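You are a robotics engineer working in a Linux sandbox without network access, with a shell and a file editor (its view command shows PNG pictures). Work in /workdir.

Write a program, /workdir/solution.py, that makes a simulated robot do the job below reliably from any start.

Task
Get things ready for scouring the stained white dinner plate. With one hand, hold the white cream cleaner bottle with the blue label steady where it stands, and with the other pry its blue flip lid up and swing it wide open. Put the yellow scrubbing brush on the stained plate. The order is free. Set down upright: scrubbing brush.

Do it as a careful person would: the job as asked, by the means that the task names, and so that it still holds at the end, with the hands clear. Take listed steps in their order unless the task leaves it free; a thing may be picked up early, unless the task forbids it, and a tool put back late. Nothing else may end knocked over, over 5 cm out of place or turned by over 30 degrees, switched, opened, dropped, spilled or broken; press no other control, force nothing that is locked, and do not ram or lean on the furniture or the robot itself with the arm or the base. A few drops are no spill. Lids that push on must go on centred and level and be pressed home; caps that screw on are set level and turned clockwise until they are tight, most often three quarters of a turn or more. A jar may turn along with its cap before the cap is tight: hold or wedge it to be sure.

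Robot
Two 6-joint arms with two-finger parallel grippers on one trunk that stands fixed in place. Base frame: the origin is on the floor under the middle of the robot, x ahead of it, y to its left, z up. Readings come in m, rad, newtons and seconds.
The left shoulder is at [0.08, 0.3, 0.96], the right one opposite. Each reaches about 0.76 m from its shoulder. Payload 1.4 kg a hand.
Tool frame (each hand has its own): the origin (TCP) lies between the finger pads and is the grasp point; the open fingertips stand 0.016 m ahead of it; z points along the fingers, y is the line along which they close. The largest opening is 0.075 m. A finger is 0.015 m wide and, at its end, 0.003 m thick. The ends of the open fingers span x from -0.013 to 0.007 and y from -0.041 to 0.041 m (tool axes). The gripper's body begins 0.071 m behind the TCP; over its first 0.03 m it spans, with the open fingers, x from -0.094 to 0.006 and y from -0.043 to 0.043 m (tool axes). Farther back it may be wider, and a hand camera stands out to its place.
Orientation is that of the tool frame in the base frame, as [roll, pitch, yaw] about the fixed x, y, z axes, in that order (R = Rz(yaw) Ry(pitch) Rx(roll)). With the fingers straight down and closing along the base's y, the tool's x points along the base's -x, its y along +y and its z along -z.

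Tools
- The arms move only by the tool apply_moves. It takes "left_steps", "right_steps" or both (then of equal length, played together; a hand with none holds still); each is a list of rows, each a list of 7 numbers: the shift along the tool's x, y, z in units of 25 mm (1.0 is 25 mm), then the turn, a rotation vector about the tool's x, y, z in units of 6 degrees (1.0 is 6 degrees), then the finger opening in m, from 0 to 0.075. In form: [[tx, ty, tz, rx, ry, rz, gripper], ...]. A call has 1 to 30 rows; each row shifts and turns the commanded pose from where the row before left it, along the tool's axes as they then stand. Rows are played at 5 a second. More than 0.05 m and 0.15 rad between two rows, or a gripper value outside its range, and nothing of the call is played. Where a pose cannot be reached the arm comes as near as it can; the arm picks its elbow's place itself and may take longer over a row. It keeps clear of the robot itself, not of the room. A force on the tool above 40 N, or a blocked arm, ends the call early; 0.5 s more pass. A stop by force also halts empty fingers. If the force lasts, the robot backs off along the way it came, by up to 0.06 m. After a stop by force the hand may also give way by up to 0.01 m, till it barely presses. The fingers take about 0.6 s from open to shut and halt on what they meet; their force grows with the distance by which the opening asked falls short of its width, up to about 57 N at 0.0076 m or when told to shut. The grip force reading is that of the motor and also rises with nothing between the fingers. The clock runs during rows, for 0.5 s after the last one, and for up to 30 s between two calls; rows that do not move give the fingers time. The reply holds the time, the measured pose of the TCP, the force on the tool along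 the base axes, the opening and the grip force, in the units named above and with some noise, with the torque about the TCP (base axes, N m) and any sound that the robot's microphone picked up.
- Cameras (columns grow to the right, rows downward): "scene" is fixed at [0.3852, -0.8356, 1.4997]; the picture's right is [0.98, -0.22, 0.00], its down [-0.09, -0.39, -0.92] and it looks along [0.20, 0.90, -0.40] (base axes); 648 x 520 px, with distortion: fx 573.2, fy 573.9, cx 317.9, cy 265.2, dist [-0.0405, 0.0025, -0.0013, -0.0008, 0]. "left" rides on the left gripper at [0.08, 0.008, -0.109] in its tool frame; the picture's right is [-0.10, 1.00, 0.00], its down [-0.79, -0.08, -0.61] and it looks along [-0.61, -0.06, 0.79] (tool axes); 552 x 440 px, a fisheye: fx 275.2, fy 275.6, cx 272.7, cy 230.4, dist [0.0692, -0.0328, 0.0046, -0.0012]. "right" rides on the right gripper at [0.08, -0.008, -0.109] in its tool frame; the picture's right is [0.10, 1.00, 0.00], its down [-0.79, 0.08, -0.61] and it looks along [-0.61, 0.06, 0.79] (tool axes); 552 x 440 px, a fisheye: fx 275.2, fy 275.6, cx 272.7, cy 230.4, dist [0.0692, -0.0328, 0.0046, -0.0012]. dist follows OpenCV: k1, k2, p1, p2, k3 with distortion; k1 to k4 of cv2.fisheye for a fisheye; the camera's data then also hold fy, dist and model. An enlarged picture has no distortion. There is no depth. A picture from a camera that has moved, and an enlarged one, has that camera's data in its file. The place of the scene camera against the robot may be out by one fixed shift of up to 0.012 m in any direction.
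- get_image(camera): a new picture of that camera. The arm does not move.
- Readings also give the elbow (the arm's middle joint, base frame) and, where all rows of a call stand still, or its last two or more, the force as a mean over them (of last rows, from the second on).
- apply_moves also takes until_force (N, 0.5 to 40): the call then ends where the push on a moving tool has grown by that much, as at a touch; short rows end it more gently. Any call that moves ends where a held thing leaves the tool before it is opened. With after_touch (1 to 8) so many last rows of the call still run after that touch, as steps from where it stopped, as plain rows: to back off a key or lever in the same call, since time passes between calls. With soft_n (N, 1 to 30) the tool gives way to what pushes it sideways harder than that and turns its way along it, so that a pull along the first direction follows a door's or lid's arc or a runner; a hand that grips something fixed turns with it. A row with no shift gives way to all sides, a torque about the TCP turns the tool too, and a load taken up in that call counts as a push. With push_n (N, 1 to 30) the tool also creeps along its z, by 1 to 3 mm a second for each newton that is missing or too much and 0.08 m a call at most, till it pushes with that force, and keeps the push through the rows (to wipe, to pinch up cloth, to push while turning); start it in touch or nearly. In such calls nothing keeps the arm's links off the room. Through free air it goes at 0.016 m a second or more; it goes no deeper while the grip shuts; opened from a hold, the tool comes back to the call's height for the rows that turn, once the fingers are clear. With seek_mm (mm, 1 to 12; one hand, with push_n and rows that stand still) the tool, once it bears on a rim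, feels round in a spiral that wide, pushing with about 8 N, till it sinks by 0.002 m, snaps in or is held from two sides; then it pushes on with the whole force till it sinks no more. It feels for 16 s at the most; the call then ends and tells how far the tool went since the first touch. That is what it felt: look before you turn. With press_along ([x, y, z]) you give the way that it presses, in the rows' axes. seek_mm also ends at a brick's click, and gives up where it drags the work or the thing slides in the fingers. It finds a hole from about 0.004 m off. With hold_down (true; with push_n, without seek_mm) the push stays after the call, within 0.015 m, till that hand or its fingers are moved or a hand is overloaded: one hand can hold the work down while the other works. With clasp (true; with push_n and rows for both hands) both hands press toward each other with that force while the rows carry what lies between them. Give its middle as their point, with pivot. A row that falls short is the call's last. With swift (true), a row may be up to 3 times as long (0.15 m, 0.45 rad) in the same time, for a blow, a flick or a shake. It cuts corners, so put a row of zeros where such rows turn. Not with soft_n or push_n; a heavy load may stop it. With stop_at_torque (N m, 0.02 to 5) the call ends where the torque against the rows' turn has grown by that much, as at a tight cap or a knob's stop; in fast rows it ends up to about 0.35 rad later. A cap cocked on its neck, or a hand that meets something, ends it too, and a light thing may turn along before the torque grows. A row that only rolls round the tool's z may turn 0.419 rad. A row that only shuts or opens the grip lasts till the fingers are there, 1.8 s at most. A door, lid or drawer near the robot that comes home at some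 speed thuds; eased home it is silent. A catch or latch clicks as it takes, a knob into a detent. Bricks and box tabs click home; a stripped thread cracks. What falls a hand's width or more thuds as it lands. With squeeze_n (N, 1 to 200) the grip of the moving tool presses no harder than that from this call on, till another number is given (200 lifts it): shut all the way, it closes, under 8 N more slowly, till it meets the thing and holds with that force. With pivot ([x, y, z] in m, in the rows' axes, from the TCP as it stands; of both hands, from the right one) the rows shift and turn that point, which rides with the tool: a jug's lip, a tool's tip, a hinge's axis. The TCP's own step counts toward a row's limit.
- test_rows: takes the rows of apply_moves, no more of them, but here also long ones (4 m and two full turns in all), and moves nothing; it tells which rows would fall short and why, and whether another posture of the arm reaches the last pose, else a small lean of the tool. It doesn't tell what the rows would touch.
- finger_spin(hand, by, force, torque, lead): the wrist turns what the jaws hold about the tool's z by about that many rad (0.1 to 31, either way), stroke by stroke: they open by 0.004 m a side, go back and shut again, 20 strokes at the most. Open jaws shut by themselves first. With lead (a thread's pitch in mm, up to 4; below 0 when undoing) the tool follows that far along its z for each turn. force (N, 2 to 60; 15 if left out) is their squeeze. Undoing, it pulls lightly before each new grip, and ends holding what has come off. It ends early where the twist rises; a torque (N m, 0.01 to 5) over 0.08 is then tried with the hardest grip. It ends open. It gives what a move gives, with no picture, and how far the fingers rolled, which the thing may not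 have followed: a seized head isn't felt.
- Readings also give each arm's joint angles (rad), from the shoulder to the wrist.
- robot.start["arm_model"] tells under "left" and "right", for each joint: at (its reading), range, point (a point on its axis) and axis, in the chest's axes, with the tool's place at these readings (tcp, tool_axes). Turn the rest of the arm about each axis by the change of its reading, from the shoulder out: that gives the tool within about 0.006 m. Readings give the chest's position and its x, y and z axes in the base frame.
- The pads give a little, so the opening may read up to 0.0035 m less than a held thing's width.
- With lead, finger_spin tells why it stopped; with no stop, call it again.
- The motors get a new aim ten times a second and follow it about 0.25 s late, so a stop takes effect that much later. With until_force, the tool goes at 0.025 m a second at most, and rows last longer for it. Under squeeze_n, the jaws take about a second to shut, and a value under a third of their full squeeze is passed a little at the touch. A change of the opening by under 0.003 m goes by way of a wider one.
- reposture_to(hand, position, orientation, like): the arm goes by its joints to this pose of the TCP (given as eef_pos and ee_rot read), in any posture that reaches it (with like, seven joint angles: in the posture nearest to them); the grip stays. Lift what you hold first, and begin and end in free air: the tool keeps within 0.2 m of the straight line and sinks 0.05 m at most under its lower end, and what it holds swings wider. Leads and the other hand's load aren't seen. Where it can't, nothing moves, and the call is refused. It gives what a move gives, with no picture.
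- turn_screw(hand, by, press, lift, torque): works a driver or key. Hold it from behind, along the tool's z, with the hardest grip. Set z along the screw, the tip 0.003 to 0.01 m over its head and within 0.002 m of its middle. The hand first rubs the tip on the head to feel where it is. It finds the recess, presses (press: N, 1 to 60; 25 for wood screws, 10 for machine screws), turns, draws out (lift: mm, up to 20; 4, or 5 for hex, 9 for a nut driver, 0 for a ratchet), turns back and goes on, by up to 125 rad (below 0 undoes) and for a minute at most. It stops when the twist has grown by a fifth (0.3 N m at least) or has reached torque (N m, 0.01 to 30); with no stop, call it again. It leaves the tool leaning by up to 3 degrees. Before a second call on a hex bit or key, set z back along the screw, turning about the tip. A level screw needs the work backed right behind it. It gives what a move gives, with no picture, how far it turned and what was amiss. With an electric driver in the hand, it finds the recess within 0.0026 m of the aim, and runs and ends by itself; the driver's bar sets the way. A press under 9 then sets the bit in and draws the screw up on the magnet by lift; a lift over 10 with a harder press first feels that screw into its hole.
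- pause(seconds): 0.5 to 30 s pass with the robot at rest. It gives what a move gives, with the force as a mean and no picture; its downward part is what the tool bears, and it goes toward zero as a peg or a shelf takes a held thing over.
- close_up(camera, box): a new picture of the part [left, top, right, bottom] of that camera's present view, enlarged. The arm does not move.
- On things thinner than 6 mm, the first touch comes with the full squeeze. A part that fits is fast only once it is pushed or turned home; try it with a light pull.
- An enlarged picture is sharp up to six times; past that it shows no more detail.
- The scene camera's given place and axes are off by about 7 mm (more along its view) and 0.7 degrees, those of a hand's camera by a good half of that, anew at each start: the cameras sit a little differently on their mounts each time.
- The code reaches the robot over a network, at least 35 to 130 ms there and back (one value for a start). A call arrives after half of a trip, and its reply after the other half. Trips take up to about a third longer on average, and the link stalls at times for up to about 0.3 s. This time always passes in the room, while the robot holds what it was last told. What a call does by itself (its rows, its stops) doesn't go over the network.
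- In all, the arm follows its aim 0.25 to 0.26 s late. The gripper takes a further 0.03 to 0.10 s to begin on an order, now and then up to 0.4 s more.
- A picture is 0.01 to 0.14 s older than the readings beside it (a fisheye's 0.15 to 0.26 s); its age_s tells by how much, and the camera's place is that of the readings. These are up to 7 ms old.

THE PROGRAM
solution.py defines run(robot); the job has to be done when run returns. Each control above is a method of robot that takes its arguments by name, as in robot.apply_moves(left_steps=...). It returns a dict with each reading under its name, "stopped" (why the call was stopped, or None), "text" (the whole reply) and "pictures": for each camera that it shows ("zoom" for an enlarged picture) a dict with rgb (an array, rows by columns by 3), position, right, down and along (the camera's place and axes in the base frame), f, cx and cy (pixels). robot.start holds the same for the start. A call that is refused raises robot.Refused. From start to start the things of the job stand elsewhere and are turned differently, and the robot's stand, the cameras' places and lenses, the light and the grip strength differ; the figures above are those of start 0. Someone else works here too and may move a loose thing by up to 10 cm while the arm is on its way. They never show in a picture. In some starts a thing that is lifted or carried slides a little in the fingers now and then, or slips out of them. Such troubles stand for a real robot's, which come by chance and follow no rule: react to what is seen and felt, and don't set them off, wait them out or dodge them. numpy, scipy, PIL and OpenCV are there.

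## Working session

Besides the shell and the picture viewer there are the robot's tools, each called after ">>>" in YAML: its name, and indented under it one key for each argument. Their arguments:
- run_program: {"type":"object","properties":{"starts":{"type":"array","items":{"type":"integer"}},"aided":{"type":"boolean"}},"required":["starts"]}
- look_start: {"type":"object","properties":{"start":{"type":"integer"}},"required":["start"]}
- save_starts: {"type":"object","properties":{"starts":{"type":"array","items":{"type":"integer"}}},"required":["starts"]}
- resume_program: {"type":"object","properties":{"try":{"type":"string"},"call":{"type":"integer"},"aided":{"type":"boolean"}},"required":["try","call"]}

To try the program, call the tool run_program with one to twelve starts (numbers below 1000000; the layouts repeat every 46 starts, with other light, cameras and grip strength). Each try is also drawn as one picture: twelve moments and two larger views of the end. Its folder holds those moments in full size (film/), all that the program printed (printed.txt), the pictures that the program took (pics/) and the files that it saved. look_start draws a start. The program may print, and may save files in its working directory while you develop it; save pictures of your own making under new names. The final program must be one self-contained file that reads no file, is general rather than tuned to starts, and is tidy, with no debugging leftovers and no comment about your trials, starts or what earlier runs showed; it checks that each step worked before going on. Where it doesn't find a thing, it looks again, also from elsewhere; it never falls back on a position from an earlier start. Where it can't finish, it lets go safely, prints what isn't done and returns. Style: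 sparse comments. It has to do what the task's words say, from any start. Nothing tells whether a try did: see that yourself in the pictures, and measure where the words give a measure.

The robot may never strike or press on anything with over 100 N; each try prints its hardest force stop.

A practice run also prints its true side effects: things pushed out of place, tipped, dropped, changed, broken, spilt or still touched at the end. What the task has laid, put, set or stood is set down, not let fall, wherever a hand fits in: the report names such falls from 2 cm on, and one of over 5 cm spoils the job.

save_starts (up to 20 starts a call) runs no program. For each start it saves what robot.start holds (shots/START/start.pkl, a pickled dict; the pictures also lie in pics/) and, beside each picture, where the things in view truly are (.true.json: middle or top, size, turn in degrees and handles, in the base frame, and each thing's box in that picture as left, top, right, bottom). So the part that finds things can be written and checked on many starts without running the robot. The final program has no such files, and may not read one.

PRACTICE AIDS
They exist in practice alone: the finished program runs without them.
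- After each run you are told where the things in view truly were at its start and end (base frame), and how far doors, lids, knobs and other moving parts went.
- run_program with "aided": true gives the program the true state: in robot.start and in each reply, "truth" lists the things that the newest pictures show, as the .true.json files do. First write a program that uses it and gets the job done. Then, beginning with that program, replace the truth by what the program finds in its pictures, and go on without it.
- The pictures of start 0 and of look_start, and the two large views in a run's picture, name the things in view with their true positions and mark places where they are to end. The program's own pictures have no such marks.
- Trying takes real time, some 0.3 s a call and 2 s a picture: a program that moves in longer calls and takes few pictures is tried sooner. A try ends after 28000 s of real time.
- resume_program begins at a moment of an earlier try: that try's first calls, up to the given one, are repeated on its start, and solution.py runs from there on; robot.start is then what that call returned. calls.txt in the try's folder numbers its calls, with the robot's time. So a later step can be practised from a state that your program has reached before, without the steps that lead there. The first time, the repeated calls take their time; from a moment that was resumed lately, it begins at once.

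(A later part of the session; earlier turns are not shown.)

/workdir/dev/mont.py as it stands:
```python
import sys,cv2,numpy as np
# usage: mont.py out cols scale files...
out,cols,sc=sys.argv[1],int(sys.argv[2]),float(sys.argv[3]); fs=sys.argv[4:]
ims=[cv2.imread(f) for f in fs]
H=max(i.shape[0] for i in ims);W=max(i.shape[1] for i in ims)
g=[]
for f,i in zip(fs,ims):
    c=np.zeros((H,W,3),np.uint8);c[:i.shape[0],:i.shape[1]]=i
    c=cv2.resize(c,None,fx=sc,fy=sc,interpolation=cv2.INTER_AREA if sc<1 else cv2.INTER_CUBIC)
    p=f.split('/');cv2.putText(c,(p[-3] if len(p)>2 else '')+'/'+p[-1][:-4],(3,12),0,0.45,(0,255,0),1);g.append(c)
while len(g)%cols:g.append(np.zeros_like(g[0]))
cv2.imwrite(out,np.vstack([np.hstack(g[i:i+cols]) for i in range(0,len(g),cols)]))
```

View /workdir/dev/m.png

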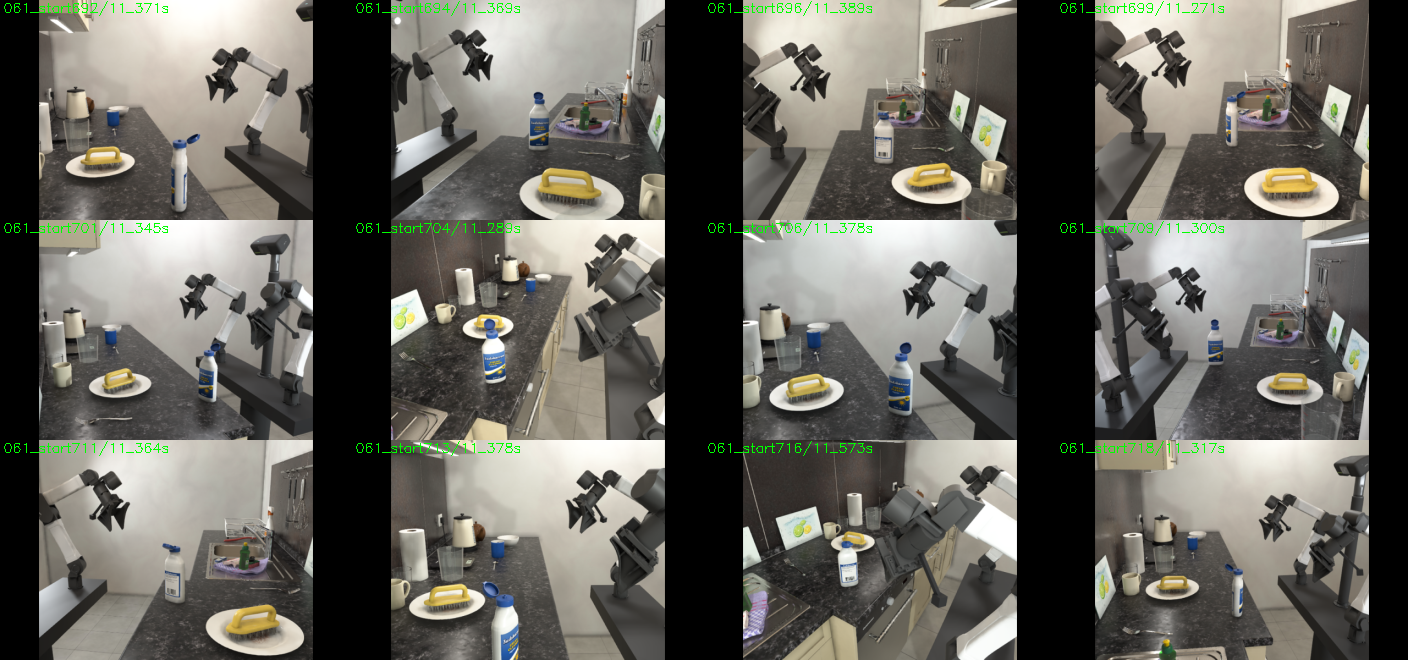

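>>> run_program:
  starts: [720,721,722,724,726,727,728,729,730,732,733,734]

```text
start 720: the program ran to its end; ended at 266 s after 181 calls; force stops 0; side effects: none; picture: runs/062_start720/film.png
truly, at the start (base frame, m): cream cleaner middle [0.504, 0.098, 1.003], turned -3.0 degrees; cream cleaner flip lid middle [0.504, 0.098, 1.11], turned to -0.0 degrees (shut 0.0, open 150.0); scrubbing brush middle [0.496, -0.088, 0.942], turned -3.0 degrees; dinner plate middle [0.742, -0.131, 0.912], turned 86.0 degrees; dishwasher power button middle [0.395, 0.28, 0.771], slid to -0.0 (shut 0.0, open 0.002); dishwasher program dial middle [0.386, 0.22, 0.777], turned to 0.0 degrees (shut 0.0, open 240.0); dishwasher start button middle [0.395, -0.06, 0.771], slid to -0.0 (shut 0.0, open 0.002); middle cupboard drawer middle [0.606, -0.386, 0.771], slid to 0.0 (shut 0.0, open 0.473); teaspoon middle [0.65, -0.55, 0.907], turned -90.0 degrees
truly, at the end (base frame, m): cream cleaner middle [0.506, 0.097, 1.003], turned -4.0 degrees; cream cleaner flip lid middle [0.509, 0.137, 1.114], turned to 150.0 degrees (shut 0.0, open 150.0); scrubbing brush middle [0.737, -0.13, 0.948], turned 19.0 degrees; dinner plate middle [0.742, -0.131, 0.912], turned 86.0 degrees; dishwasher program dial middle [0.386, 0.22, 0.777], turned to 0.0 degrees (shut 0.0, open 240.0); dishwasher power button middle [0.395, 0.28, 0.771], slid to -0.0 (shut 0.0, open 0.002)
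truly, parts that move: cream cleaner flip lid turns from 0 (shut) to 150 (open) degrees: -0 at the start, -0 to 150 on the way, 150 at the end; dishwasher power button slides from 0 (shut) to 2 (open) mm: -0 at the start, -0 to -0 on the way, -0 at the end; dishwasher program dial turns from 0 (shut) to 240 (open) degrees: 0 at the start, 0 to 0 on the way, 0 at the end; dishwasher start button slides from 0 (shut) to 2 (open) mm: -0 at the start, -0 to -0 on the way, -0 at the end; middle cupboard drawer slides from 0 (shut) to 473 (open) mm: 0 at the start, 0 to 0 on the way, 0 at the end

start 721: the program ran to its end; ended at 329 s after 228 calls; force stops 0; side effects: none; picture: runs/062_start721/film.png
truly, at the start (base frame, m): cream cleaner middle [0.538, 0.247, 1.003], turned 39.0 degrees; cream cleaner flip lid middle [0.538, 0.247, 1.11], turned to -0.0 degrees (shut 0.0, open 150.0); scrubbing brush middle [0.518, -0.011, 0.942], turned 85.0 degrees; dinner plate middle [0.754, -0.149, 0.912], turned -87.0 degrees; dishwasher start button middle [0.395, -0.21, 0.771], slid to -0.0 (shut 0.0, open 0.002); dishwasher power button middle [0.395, 0.13, 0.771], slid to -0.0 (shut 0.0, open 0.002); dishwasher program dial middle [0.386, 0.07, 0.777], turned to 0.0 degrees (shut 0.0, open 240.0); middle cupboard drawer middle [0.606, -0.536, 0.771], slid to 0.0 (shut 0.0, open 0.473)
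truly, at the end (base frame, m): cream cleaner middle [0.536, 0.247, 1.003], turned 39.0 degrees; cream cleaner flip lid middle [0.511, 0.277, 1.114], turned to 150.0 degrees (shut 0.0, open 150.0); scrubbing brush middle [0.749, -0.148, 0.948], turned 11.0 degrees; dinner plate middle [0.754, -0.149, 0.912], turned -87.0 degrees; dishwasher start button middle [0.395, -0.21, 0.771], slid to -0.0 (shut 0.0, open 0.002); dishwasher power button middle [0.395, 0.13, 0.771], slid to -0.0 (shut 0.0, open 0.002)
truly, parts that move: cream cleaner flip lid turns from 0 (shut) to 150 (open) degrees: -0 at the start, -0 to 150 on the way, 150 at the end; dishwasher start button slides from 0 (shut) to 2 (open) mm: -0 at the start, -0 to -0 on the way, -0 at the end; dishwasher power button slides from 0 (shut) to 2 (open) mm: -0 at the start, -0 to -0 on the way, -0 at the end; dishwasher program dial turns from 0 (shut) to 240 (open) degrees: 0 at the start, 0 to 0 on the way, 0 at the end; middle cupboard drawer slides from 0 (shut) to 473 (open) mm: 0 at the start, 0 to 0 on the way, 0 at the end; pull nozzle slides from 0 (shut) to 4 (open) mm: -0 at the start, -0 to -0 on the way, -0 at the end
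the right hand was stopped: stopped in row 1 (right hand): the held thing left the tool; the commanded pose is now the measured one

start 722: the program ran to its end; ended at 288 s after 196 calls; force stops 0; side effects: none; picture: runs/062_start722/film.png
truly, at the start (base frame, m): cream cleaner middle [0.491, 0.045, 1.003], turned 126.0 degrees; cream cleaner flip lid middle [0.491, 0.045, 1.11], turned to -0.0 degrees (shut 0.0, open 150.0); scrubbing brush middle [0.476, -0.276, 0.942], turned 121.0 degrees; dinner plate middle [0.755, -0.283, 0.912], turned -111.0 degrees; dishwasher start button middle [0.445, -0.26, 0.771], slid to -0.0 (shut 0.0, open 0.002); dishwasher power button middle [0.445, 0.08, 0.771], slid to -0.0 (shut 0.0, open 0.002); dishwasher program dial middle [0.436, 0.02, 0.777], turned to 0.0 degrees (shut 0.0, open 240.0)
truly, at the end (base frame, m): cream cleaner middle [0.49, 0.042, 1.003], turned 125.0 degrees; cream cleaner flip lid middle [0.457, 0.019, 1.114], turned to 150.0 degrees (shut 0.0, open 150.0); scrubbing brush middle [0.752, -0.281, 0.948], turned -176.0 degrees; dinner plate middle [0.755, -0.283, 0.912], turned -111.0 degrees; dishwasher start button middle [0.445, -0.26, 0.771], slid to -0.0 (shut 0.0, open 0.002)
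truly, parts that move: cream cleaner flip lid turns from 0 (shut) to 150 (open) degrees: -0 at the start, -0 to 150 on the way, 150 at the end; dishwasher start button slides from 0 (shut) to 2 (open) mm: -0 at the start, -0 to -0 on the way, -0 at the end; dishwasher power button slides from 0 (shut) to 2 (open) mm: -0 at the start, -0 to -0 on the way, -0 at the end; dishwasher program dial turns from 0 (shut) to 240 (open) degrees: 0 at the start, 0 to 0 on the way, 0 at the end; middle cupboard drawer slides from 0 (shut) to 473 (open) mm: 0 at the start, 0 to 0 on the way, 0 at the end

start 724: the program ran to its end; ended at 464 s after 303 calls; force stops 0; side effects: none; picture: runs/062_start724/film.png
truly, at the start (base frame, m): cream cleaner middle [0.588, 0.036, 1.003], turned -30.0 degrees; cream cleaner flip lid middle [0.588, 0.036, 1.11], turned to -0.0 degrees (shut 0.0, open 150.0); scrubbing brush middle [0.582, -0.19, 0.942], turned -98.0 degrees; dinner plate middle [0.77, -0.17, 0.912], turned -90.0 degrees; dishwasher power button middle [0.445, 0.23, 0.771], slid to -0.0 (shut 0.0, open 0.002); dishwasher program dial middle [0.436, 0.17, 0.777], turned to 0.0 degrees (shut 0.0, open 240.0); dishwasher start button middle [0.445, -0.11, 0.771], slid to -0.0 (shut 0.0, open 0.002); middle cupboard drawer middle [0.656, -0.436, 0.771], slid to 0.0 (shut 0.0, open 0.473)
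truly, at the end (base frame, m): cream cleaner middle [0.59, 0.033, 1.003], turned -30.0 degrees; cream cleaner flip lid middle [0.61, 0.067, 1.114], turned to 150.0 degrees (shut 0.0, open 150.0); scrubbing brush middle [0.772, -0.173, 0.948], turned -151.0 degrees; dinner plate middle [0.77, -0.17, 0.912], turned -90.0 degrees; dishwasher program dial middle [0.436, 0.17, 0.777], turned to 0.0 degrees (shut 0.0, open 240.0)
truly, parts that move: cream cleaner flip lid turns from 0 (shut) to 150 (open) degrees: -0 at the start, -0 to 150 on the way, 150 at the end; dishwasher power button slides from 0 (shut) to 2 (open) mm: -0 at the start, -0 to -0 on the way, -0 at the end; dishwasher program dial turns from 0 (shut) to 240 (open) degrees: 0 at the start, 0 to 0 on the way, 0 at the end; dishwasher start button slides from 0 (shut) to 2 (open) mm: -0 at the start, -0 to -0 on the way, -0 at the end; middle cupboard drawer slides from 0 (shut) to 473 (open) mm: 0 at the start, 0 to 0 on the way, 0 at the end
the brush has been moved

start 726: the program ran to its end; ended at 384 s after 291 calls; force stops 0; side effects: none; picture: runs/062_start726/film.png
truly, at the start (base frame, m): cream cleaner middle [0.588, 0.171, 1.003], turned 68.0 degrees; cream cleaner flip lid middle [0.588, 0.171, 1.11], turned to -0.0 degrees (shut 0.0, open 150.0); scrubbing brush middle [0.454, -0.001, 0.942], turned 24.0 degrees; dinner plate middle [0.77, -0.006, 0.912], turned -90.0 degrees; dishwasher power button middle [0.395, 0.23, 0.771], slid to -0.0 (shut 0.0, open 0.002); dishwasher program dial middle [0.386, 0.17, 0.777], turned to 0.0 degrees (shut 0.0, open 240.0); dishwasher start button middle [0.395, -0.11, 0.771], slid to -0.0 (shut 0.0, open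 0.002); middle cupboard drawer middle [0.606, -0.436, 0.771], slid to 0.0 (shut 0.0, open 0.473)
truly, at the end (base frame, m): cream cleaner middle [0.593, 0.164, 1.003], turned 67.0 degrees; cream cleaner flip lid middle [0.557, 0.179, 1.114], turned to 150.0 degrees (shut 0.0, open 150.0); scrubbing brush middle [0.771, 0.0, 0.948], turned 9.0 degrees; dinner plate middle [0.77, -0.006, 0.912], turned -90.0 degrees; dishwasher power button middle [0.395, 0.23, 0.771], slid to -0.0 (shut 0.0, open 0.002); dishwasher program dial middle [0.386, 0.17, 0.777], turned to 0.0 degrees (shut 0.0, open 240.0); dishwasher start button middle [0.395, -0.11, 0.771], slid to -0.0 (shut 0.0, open 0.002)
truly, parts that move: cream cleaner flip lid turns from 0 (shut) to 150 (open) degrees: -0 at the start, -0 to 150 on the way, 150 at the end; dishwasher power button slides from 0 (shut) to 2 (open) mm: -0 at the start, -0 to -0 on the way, -0 at the end; dishwasher program dial turns from 0 (shut) to 240 (open) degrees: 0 at the start, 0 to 0 on the way, 0 at the end; dishwasher start button slides from 0 (shut) to 2 (open) mm: -0 at the start, -0 to -0 on the way, -0 at the end; middle cupboard drawer slides from 0 (shut) to 473 (open) mm: 0 at the start, 0 to 0 on the way, 0 at the end

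start 727: the program ran to its end; ended at 335 s after 231 calls; force stops 0; side effects: none; picture: runs/062_start727/film.png
truly, at the start (base frame, m): cream cleaner middle [0.491, -0.065, 1.003], turned 23.0 degrees; cream cleaner flip lid middle [0.491, -0.065, 1.11], turned to -0.0 degrees (shut 0.0, open 150.0); scrubbing brush middle [0.586, -0.299, 0.942], turned 88.0 degrees; dinner plate middle [0.786, -0.266, 0.912], turned -177.0 degrees; dishwasher power button middle [0.445, 0.23, 0.771], slid to -0.0 (shut 0.0, open 0.002); dishwasher program dial middle [0.436, 0.17, 0.777], turned to 0.0 degrees (shut 0.0, open 240.0); dishwasher start button middle [0.445, -0.11, 0.771], slid to -0.0 (shut 0.0, open 0.002); middle cupboard drawer middle [0.656, -0.436, 0.771], slid to 0.0 (shut 0.0, open 0.473)
truly, at the end (base frame, m): cream cleaner middle [0.49, -0.06, 1.003], turned 24.0 degrees; cream cleaner flip lid middle [0.474, -0.025, 1.115], turned to 145.8 degrees (shut 0.0, open 150.0); scrubbing brush middle [0.785, -0.268, 0.948], turned 2.0 degrees; dinner plate middle [0.786, -0.266, 0.912], turned -177.0 degrees; dishwasher program dial middle [0.436, 0.17, 0.777], turned to 0.0 degrees (shut 0.0, open 240.0)
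truly, parts that move: cream cleaner flip lid turns from 0 (shut) to 150 (open) degrees: -0 at the start, -0 to 145.8 on the way, 145.8 at the end; dishwasher power button slides from 0 (shut) to 2 (open) mm: -0 at the start, -0 to -0 on the way, -0 at the end; dishwasher program dial turns from 0 (shut) to 240 (open) degrees: 0 at the start, 0 to 0 on the way, 0 at the end; dishwasher start button slides from 0 (shut) to 2 (open) mm: -0 at the start, -0 to -0 on the way, -0 at the end; middle cupboard drawer slides from 0 (shut) to 473 (open) mm: 0 at the start, 0 to 0 on the way, 0 at the end

start 728: the program ran to its end; ended at 474 s after 311 calls; force stops 0; side effects: none; picture: runs/062_start728/film.png
truly, at the start (base frame, m): cream cleaner middle [0.627, 0.216, 1.003], turned 0.0 degrees; cream cleaner flip lid middle [0.627, 0.216, 1.11], turned to -0.0 degrees (shut 0.0, open 150.0); scrubbing brush middle [0.476, 0.078, 0.942], turned -124.0 degrees; dinner plate middle [0.752, 0.024, 0.912], turned 169.0 degrees; dishwasher power button middle [0.445, 0.28, 0.771], slid to -0.0 (shut 0.0, open 0.002); dishwasher program dial middle [0.436, 0.22, 0.777], turned to 0.0 degrees (shut 0.0, open 240.0); dishwasher start button middle [0.445, -0.06, 0.771], slid to -0.0 (shut 0.0, open 0.002); middle cupboard drawer middle [0.656, -0.386, 0.771], slid to 0.0 (shut 0.0, open 0.473)
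truly, at the end (base frame, m): cream cleaner middle [0.626, 0.214, 1.003], turned 0.0 degrees; cream cleaner flip lid middle [0.626, 0.252, 1.118], turned to 136.1 degrees (shut 0.0, open 150.0); scrubbing brush middle [0.751, 0.027, 0.948], turned -22.0 degrees; dinner plate middle [0.752, 0.024, 0.912], turned 169.0 degrees; dishwasher program dial middle [0.436, 0.22, 0.777], turned to 0.0 degrees (shut 0.0, open 240.0)
truly, parts that move: cream cleaner flip lid turns from 0 (shut) to 150 (open) degrees: -0 at the start, -0 to 136.1 on the way, 136.1 at the end; dishwasher power button slides from 0 (shut) to 2 (open) mm: -0 at the start, -0 to -0 on the way, -0 at the end; dishwasher program dial turns from 0 (shut) to 240 (open) degrees: 0 at the start, 0 to 0 on the way, 0 at the end; dishwasher start button slides from 0 (shut) to 2 (open) mm: -0 at the start, -0 to -0 on the way, -0 at the end; middle cupboard drawer slides from 0 (shut) to 473 (open) mm: 0 at the start, 0 to 0 on the way, 0 at the end; pull nozzle slides from 0 (shut) to 4 (open) mm: -0 at the start, -0 to -0 on the way, -0 at the end
the brush has been moved

start 729: the program ran to its end; ended at 282 s after 187 calls; force stops 0; side effects: none; picture: runs/062_start729/film.png
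truly, at the start (base frame, m): cream cleaner middle [0.433, 0.152, 1.003], turned 60.0 degrees; cream cleaner flip lid middle [0.433, 0.152, 1.11], turned to -0.0 degrees (shut 0.0, open 150.0); scrubbing brush middle [0.548, -0.142, 0.942], turned -105.0 degrees; dinner plate middle [0.77, -0.187, 0.912], turned -90.0 degrees; dishwasher power button middle [0.395, 0.28, 0.771], slid to -0.0 (shut 0.0, open 0.002); dishwasher program dial middle [0.386, 0.22, 0.777], turned to 0.0 degrees (shut 0.0, open 240.0); dishwasher start button middle [0.395, -0.06, 0.771], slid to -0.0 (shut 0.0, open 0.002); middle cupboard drawer middle [0.606, -0.386, 0.771], slid to 0.0 (shut 0.0, open 0.473); teaspoon middle [0.65, -0.55, 0.907], turned -90.0 degrees
truly, at the end (base frame, m): cream cleaner middle [0.434, 0.152, 1.003], turned 61.0 degrees; cream cleaner flip lid middle [0.399, 0.171, 1.114], turned to 150.0 degrees (shut 0.0, open 150.0); scrubbing brush middle [0.766, -0.185, 0.948], turned -169.0 degrees; dinner plate middle [0.77, -0.187, 0.912], turned -90.0 degrees; dishwasher program dial middle [0.386, 0.22, 0.777], turned to 0.0 degrees (shut 0.0, open 240.0)
truly, parts that move: cream cleaner flip lid turns from 0 (shut) to 150 (open) degrees: -0 at the start, -0 to 150 on the way, 150 at the end; dishwasher power button slides from 0 (shut) to 2 (open) mm: -0 at the start, -0 to -0 on the way, -0 at the end; dishwasher program dial turns from 0 (shut) to 240 (open) degrees: 0 at the start, 0 to 0 on the way, 0 at the end; dishwasher start button slides from 0 (shut) to 2 (open) mm: -0 at the start, -0 to -0 on the way, -0 at the end; middle cupboard drawer slides from 0 (shut) to 473 (open) mm: 0 at the start, 0 to 0 on the way, 0 at the end

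start 730: the program ran to its end; ended at 362 s after 233 calls; force stops 0; side effects: none; picture: runs/062_start730/film.png
truly, at the start (base frame, m): cream cleaner middle [0.533, 0.294, 1.003], turned -53.0 degrees; cream cleaner flip lid middle [0.533, 0.294, 1.11], turned to -0.0 degrees (shut 0.0, open 150.0); scrubbing brush middle [0.532, 0.098, 0.942], turned -137.0 degrees; dinner plate middle [0.718, -0.17, 0.912], turned -179.0 degrees; dishwasher power button middle [0.395, 0.18, 0.771], slid to -0.0 (shut 0.0, open 0.002); dishwasher start button middle [0.395, -0.16, 0.771], slid to -0.0 (shut 0.0, open 0.002); dishwasher program dial middle [0.386, 0.12, 0.777], turned to 0.0 degrees (shut 0.0, open 240.0); middle cupboard drawer middle [0.606, -0.486, 0.771], slid to 0.0 (shut 0.0, open 0.473)
truly, at the end (base frame, m): cream cleaner middle [0.531, 0.293, 1.003], turned -52.0 degrees; cream cleaner flip lid middle [0.561, 0.316, 1.116], turned to 143.5 degrees (shut 0.0, open 150.0); scrubbing brush middle [0.716, -0.177, 0.948], turned -168.0 degrees; dinner plate middle [0.718, -0.17, 0.912], turned -179.0 degrees; dishwasher power button middle [0.395, 0.18, 0.771], slid to -0.0 (shut 0.0, open 0.002); dishwasher start button middle [0.395, -0.16, 0.771], slid to -0.0 (shut 0.0, open 0.002); dishwasher program dial middle [0.386, 0.12, 0.777], turned to 0.0 degrees (shut 0.0, open 240.0)
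truly, parts that move: cream cleaner flip lid turns from 0 (shut) to 150 (open) degrees: -0 at the start, -0 to 143.5 on the way, 143.5 at the end; dishwasher power button slides from 0 (shut) to 2 (open) mm: -0 at the start, -0 to -0 on the way, -0 at the end; dishwasher start button slides from 0 (shut) to 2 (open) mm: -0 at the start, -0 to -0 on the way, -0 at the end; dishwasher program dial turns from 0 (shut) to 240 (open) degrees: 0 at the start, 0 to 0 on the way, 0 at the end; middle cupboard drawer slides from 0 (shut) to 473 (open) mm: 0 at the start, 0 to 0 on the way, 0 at the end; pull nozzle slides from 0 (shut) to 4 (open) mm: -0 at the start, -0 to -0 on the way, -0 at the end; plug ring turns from 0 (shut) to 100 (open) degrees: -0 at the start, -0 to -0 on the way, -0 at the end
the right hand was stopped: stopped in row 1 (right hand): the held thing left the tool; the commanded pose is now the measured one

start 732: the program ran to its end; ended at 327 s after 221 calls; force stops 0; side effects: none; picture: runs/062_start732/film.png
truly, at the start (base frame, m): cream cleaner middle [0.64, -0.118, 1.003], turned -47.0 degrees; cream cleaner flip lid middle [0.64, -0.118, 1.11], turned to -0.0 degrees (shut 0.0, open 150.0); scrubbing brush middle [0.471, -0.336, 0.942], turned 32.0 degrees; dinner plate middle [0.622, -0.609, 0.912], turned -135.0 degrees; dishwasher program dial middle [0.464, -0.223, 0.777], turned to 0.0 degrees (shut 0.0, open 240.0); dishwasher start button middle [0.272, -0.428, 0.771], slid to -0.0 (shut 0.0, open 0.002); dishwasher power button middle [0.512, -0.187, 0.771], slid to -0.0 (shut 0.0, open 0.002)
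truly, at the end (base frame, m): cream cleaner middle [0.639, -0.118, 1.003], turned -47.0 degrees; cream cleaner flip lid middle [0.668, -0.091, 1.114], turned to 150.0 degrees (shut 0.0, open 150.0); scrubbing brush middle [0.624, -0.617, 0.948], turned -30.0 degrees; dinner plate middle [0.622, -0.609, 0.912], turned -135.0 degrees; dishwasher program dial middle [0.464, -0.223, 0.777], turned to 0.0 degrees (shut 0.0, open 240.0)
truly, parts that move: cream cleaner flip lid turns from 0 (shut) to 150 (open) degrees: -0 at the start, -0 to 150 on the way, 150 at the end; dishwasher program dial turns from 0 (shut) to 240 (open) degrees: 0 at the start, 0 to 0 on the way, 0 at the end; dishwasher start button slides from 0 (shut) to 2 (open) mm: -0 at the start, -0 to -0 on the way, -0 at the end; dishwasher power button slides from 0 (shut) to 2 (open) mm: -0 at the start, -0 to -0 on the way, -0 at the end; pull nozzle slides from 0 (shut) to 4 (open) mm: -0 at the start, -0 to -0 on the way, -0 at the end

start 733: the program ran to its end; ended at 424 s after 299 calls; force stops 0; side effects: none; picture: runs/062_start733/film.png
truly, at the start (base frame, m): cream cleaner middle [0.589, 0.181, 1.003], turned 14.0 degrees; cream cleaner flip lid middle [0.589, 0.181, 1.11], turned to -0.0 degrees (shut 0.0, open 150.0); scrubbing brush middle [0.499, -0.225, 0.942], turned 55.0 degrees; dinner plate middle [0.783, -0.22, 0.912], turned -90.0 degrees; dishwasher power button middle [0.445, 0.18, 0.771], slid to -0.0 (shut 0.0, open 0.002); dishwasher start button middle [0.445, -0.16, 0.771], slid to -0.0 (shut 0.0, open 0.002); dishwasher program dial middle [0.436, 0.12, 0.777], turned to 0.0 degrees (shut 0.0, open 240.0); middle cupboard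 drawer middle [0.656, -0.486, 0.771], slid to 0.0 (shut 0.0, open 0.473)
truly, at the end (base frame, m): cream cleaner middle [0.588, 0.183, 1.003], turned 16.0 degrees; cream cleaner flip lid middle [0.577, 0.221, 1.114], turned to 150.0 degrees (shut 0.0, open 150.0); scrubbing brush middle [0.777, -0.219, 0.948], turned 5.0 degrees; dinner plate middle [0.783, -0.22, 0.912], turned -90.0 degrees; dishwasher start button middle [0.445, -0.16, 0.771], slid to -0.0 (shut 0.0, open 0.002)
truly, parts that move: cream cleaner flip lid turns from 0 (shut) to 150 (open) degrees: -0 at the start, -0 to 150 on the way, 150 at the end; dishwasher power button slides from 0 (shut) to 2 (open) mm: -0 at the start, -0 to -0 on the way, -0 at the end; dishwasher start button slides from 0 (shut) to 2 (open) mm: -0 at the start, -0 to -0 on the way, -0 at the end; dishwasher program dial turns from 0 (shut) to 240 (open) degrees: 0 at the start, 0 to 0 on the way, 0 at the end; middle cupboard drawer slides from 0 (shut) to 473 (open) mm: 0 at the start, 0 to 0 on the way, 0 at the end; pull nozzle slides from 0 (shut) to 4 (open) mm: -0 at the start, -0 to -0 on the way, -0 at the end
the right hand was stopped: stopped in row 1 (right hand): the held thing left the tool; the commanded pose is now the measured one
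the brush has been moved
the right hand was stopped: stopped in row 2 (right hand): the held thing left the tool; the commanded pose is now the measured one

start 734: the program ran to its end; ended at 316 s after 227 calls; force stops 0; side effects: none; picture: runs/062_start734/film.png
truly, at the start (base frame, m): cream cleaner middle [0.512, 0.142, 1.003], turned -109.0 degrees; cream cleaner flip lid middle [0.512, 0.142, 1.11], turned to -0.0 degrees (shut 0.0, open 150.0); scrubbing brush middle [0.547, -0.193, 0.942], turned -100.0 degrees; dinner plate middle [0.798, -0.33, 0.912], turned -1.0 degrees; dishwasher start button middle [0.445, -0.36, 0.771], slid to -0.0 (shut 0.0, open 0.002); dishwasher program dial middle [0.436, -0.08, 0.777], turned to 0.0 degrees (shut 0.0, open 240.0); dishwasher power button middle [0.445, -0.02, 0.771], slid to -0.0 (shut 0.0, open 0.002); dishwasher tablet middle [0.679, 0.553, 0.903], turned -126.0 degrees; striped dishcloth middle [0.764, 0.484, 0.922], its own corners [[0.76, 0.403, 0.913], [0.758, 0.405, 0.91], [0.763, 0.402, 0.924], [0.762, 0.402, 0.918]], 27% lying open; washing-up liquid bottle middle [0.804, 0.394, 0.966], turned -135.0 degrees; checked tea towel middle [0.799, 0.454, 0.903], its own corners [[0.82, 0.303, 0.899], [0.819, 0.305, 0.896], [0.821, 0.3, 0.926], [0.821, 0.298, 0.921]], 27% lying open; dishwasher tablet middle [0.705, 0.604, 0.904], turned -126.0 degrees; bottle cap middle [0.806, 0.394, 1.019], turned -135.0 degrees; pull nozzle middle [0.806, 0.394, 1.037], slid to -0.0 (shut 0.0, open 0.004)
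truly, at the end (base frame, m): cream cleaner middle [0.51, 0.141, 1.003], turned -109.0 degrees; cream cleaner flip lid middle [0.547, 0.128, 1.114], turned to 147.7 degrees (shut 0.0, open 150.0); scrubbing brush middle [0.801, -0.334, 0.948], turned 176.0 degrees; dinner plate middle [0.799, -0.33, 0.912], turned -1.0 degrees; dishwasher start button middle [0.445, -0.36, 0.771], slid to -0.0 (shut 0.0, open 0.002)
truly, parts that move: cream cleaner flip lid turns from 0 (shut) to 150 (open) degrees: -0 at the start, -0 to 147.7 on the way, 147.7 at the end; dishwasher start button slides from 0 (shut) to 2 (open) mm: -0 at the start, -0 to -0 on the way, -0 at the end; dishwasher program dial turns from 0 (shut) to 240 (open) degrees: 0 at the start, 0 to 0 on the way, 0 at the end; dishwasher power button slides from 0 (shut) to 2 (open) mm: -0 at the start, -0 to -0 on the way, -0 at the end; pull nozzle slides from 0 (shut) to 4 (open) mm: -0 at the start, -0 to -0 on the way, -0 at the end
```

```bash
cd /workdir && cmp solution.py runs/062_start734/solution.py && echo "solution.py is the one last run"; grep -c "left the tool" runs/06[12]_*/printed.txt | grep -v ":0"; grep -l "Not done" runs/06[12]_*/printed.txt; python dev/mont.py dev/m.png 4 0.55 $(for d in runs/062_*; do ls $d/film/11_*.png; done); python dev/mont.py dev/m2.png 8 0.36 $(for d in runs/061_start692 runs/061_start696 runs/061_start716 runs/062_start721 runs/062_start730 runs/062_start733; do ls $d/film/0[1-8]_*.png; done); python dev/mont.py dev/m3.png 6 0.45 $(for d in runs/062_start728 runs/061_start694; do ls $d/film/*.png; done)
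```

```text
solution.py is the one last run
runs/061_start692/printed.txt:2
runs/061_start696/printed.txt:1
runs/061_start716/printed.txt:2
runs/062_start721/printed.txt:1
runs/062_start730/printed.txt:1
runs/062_start733/printed.txt:2
```

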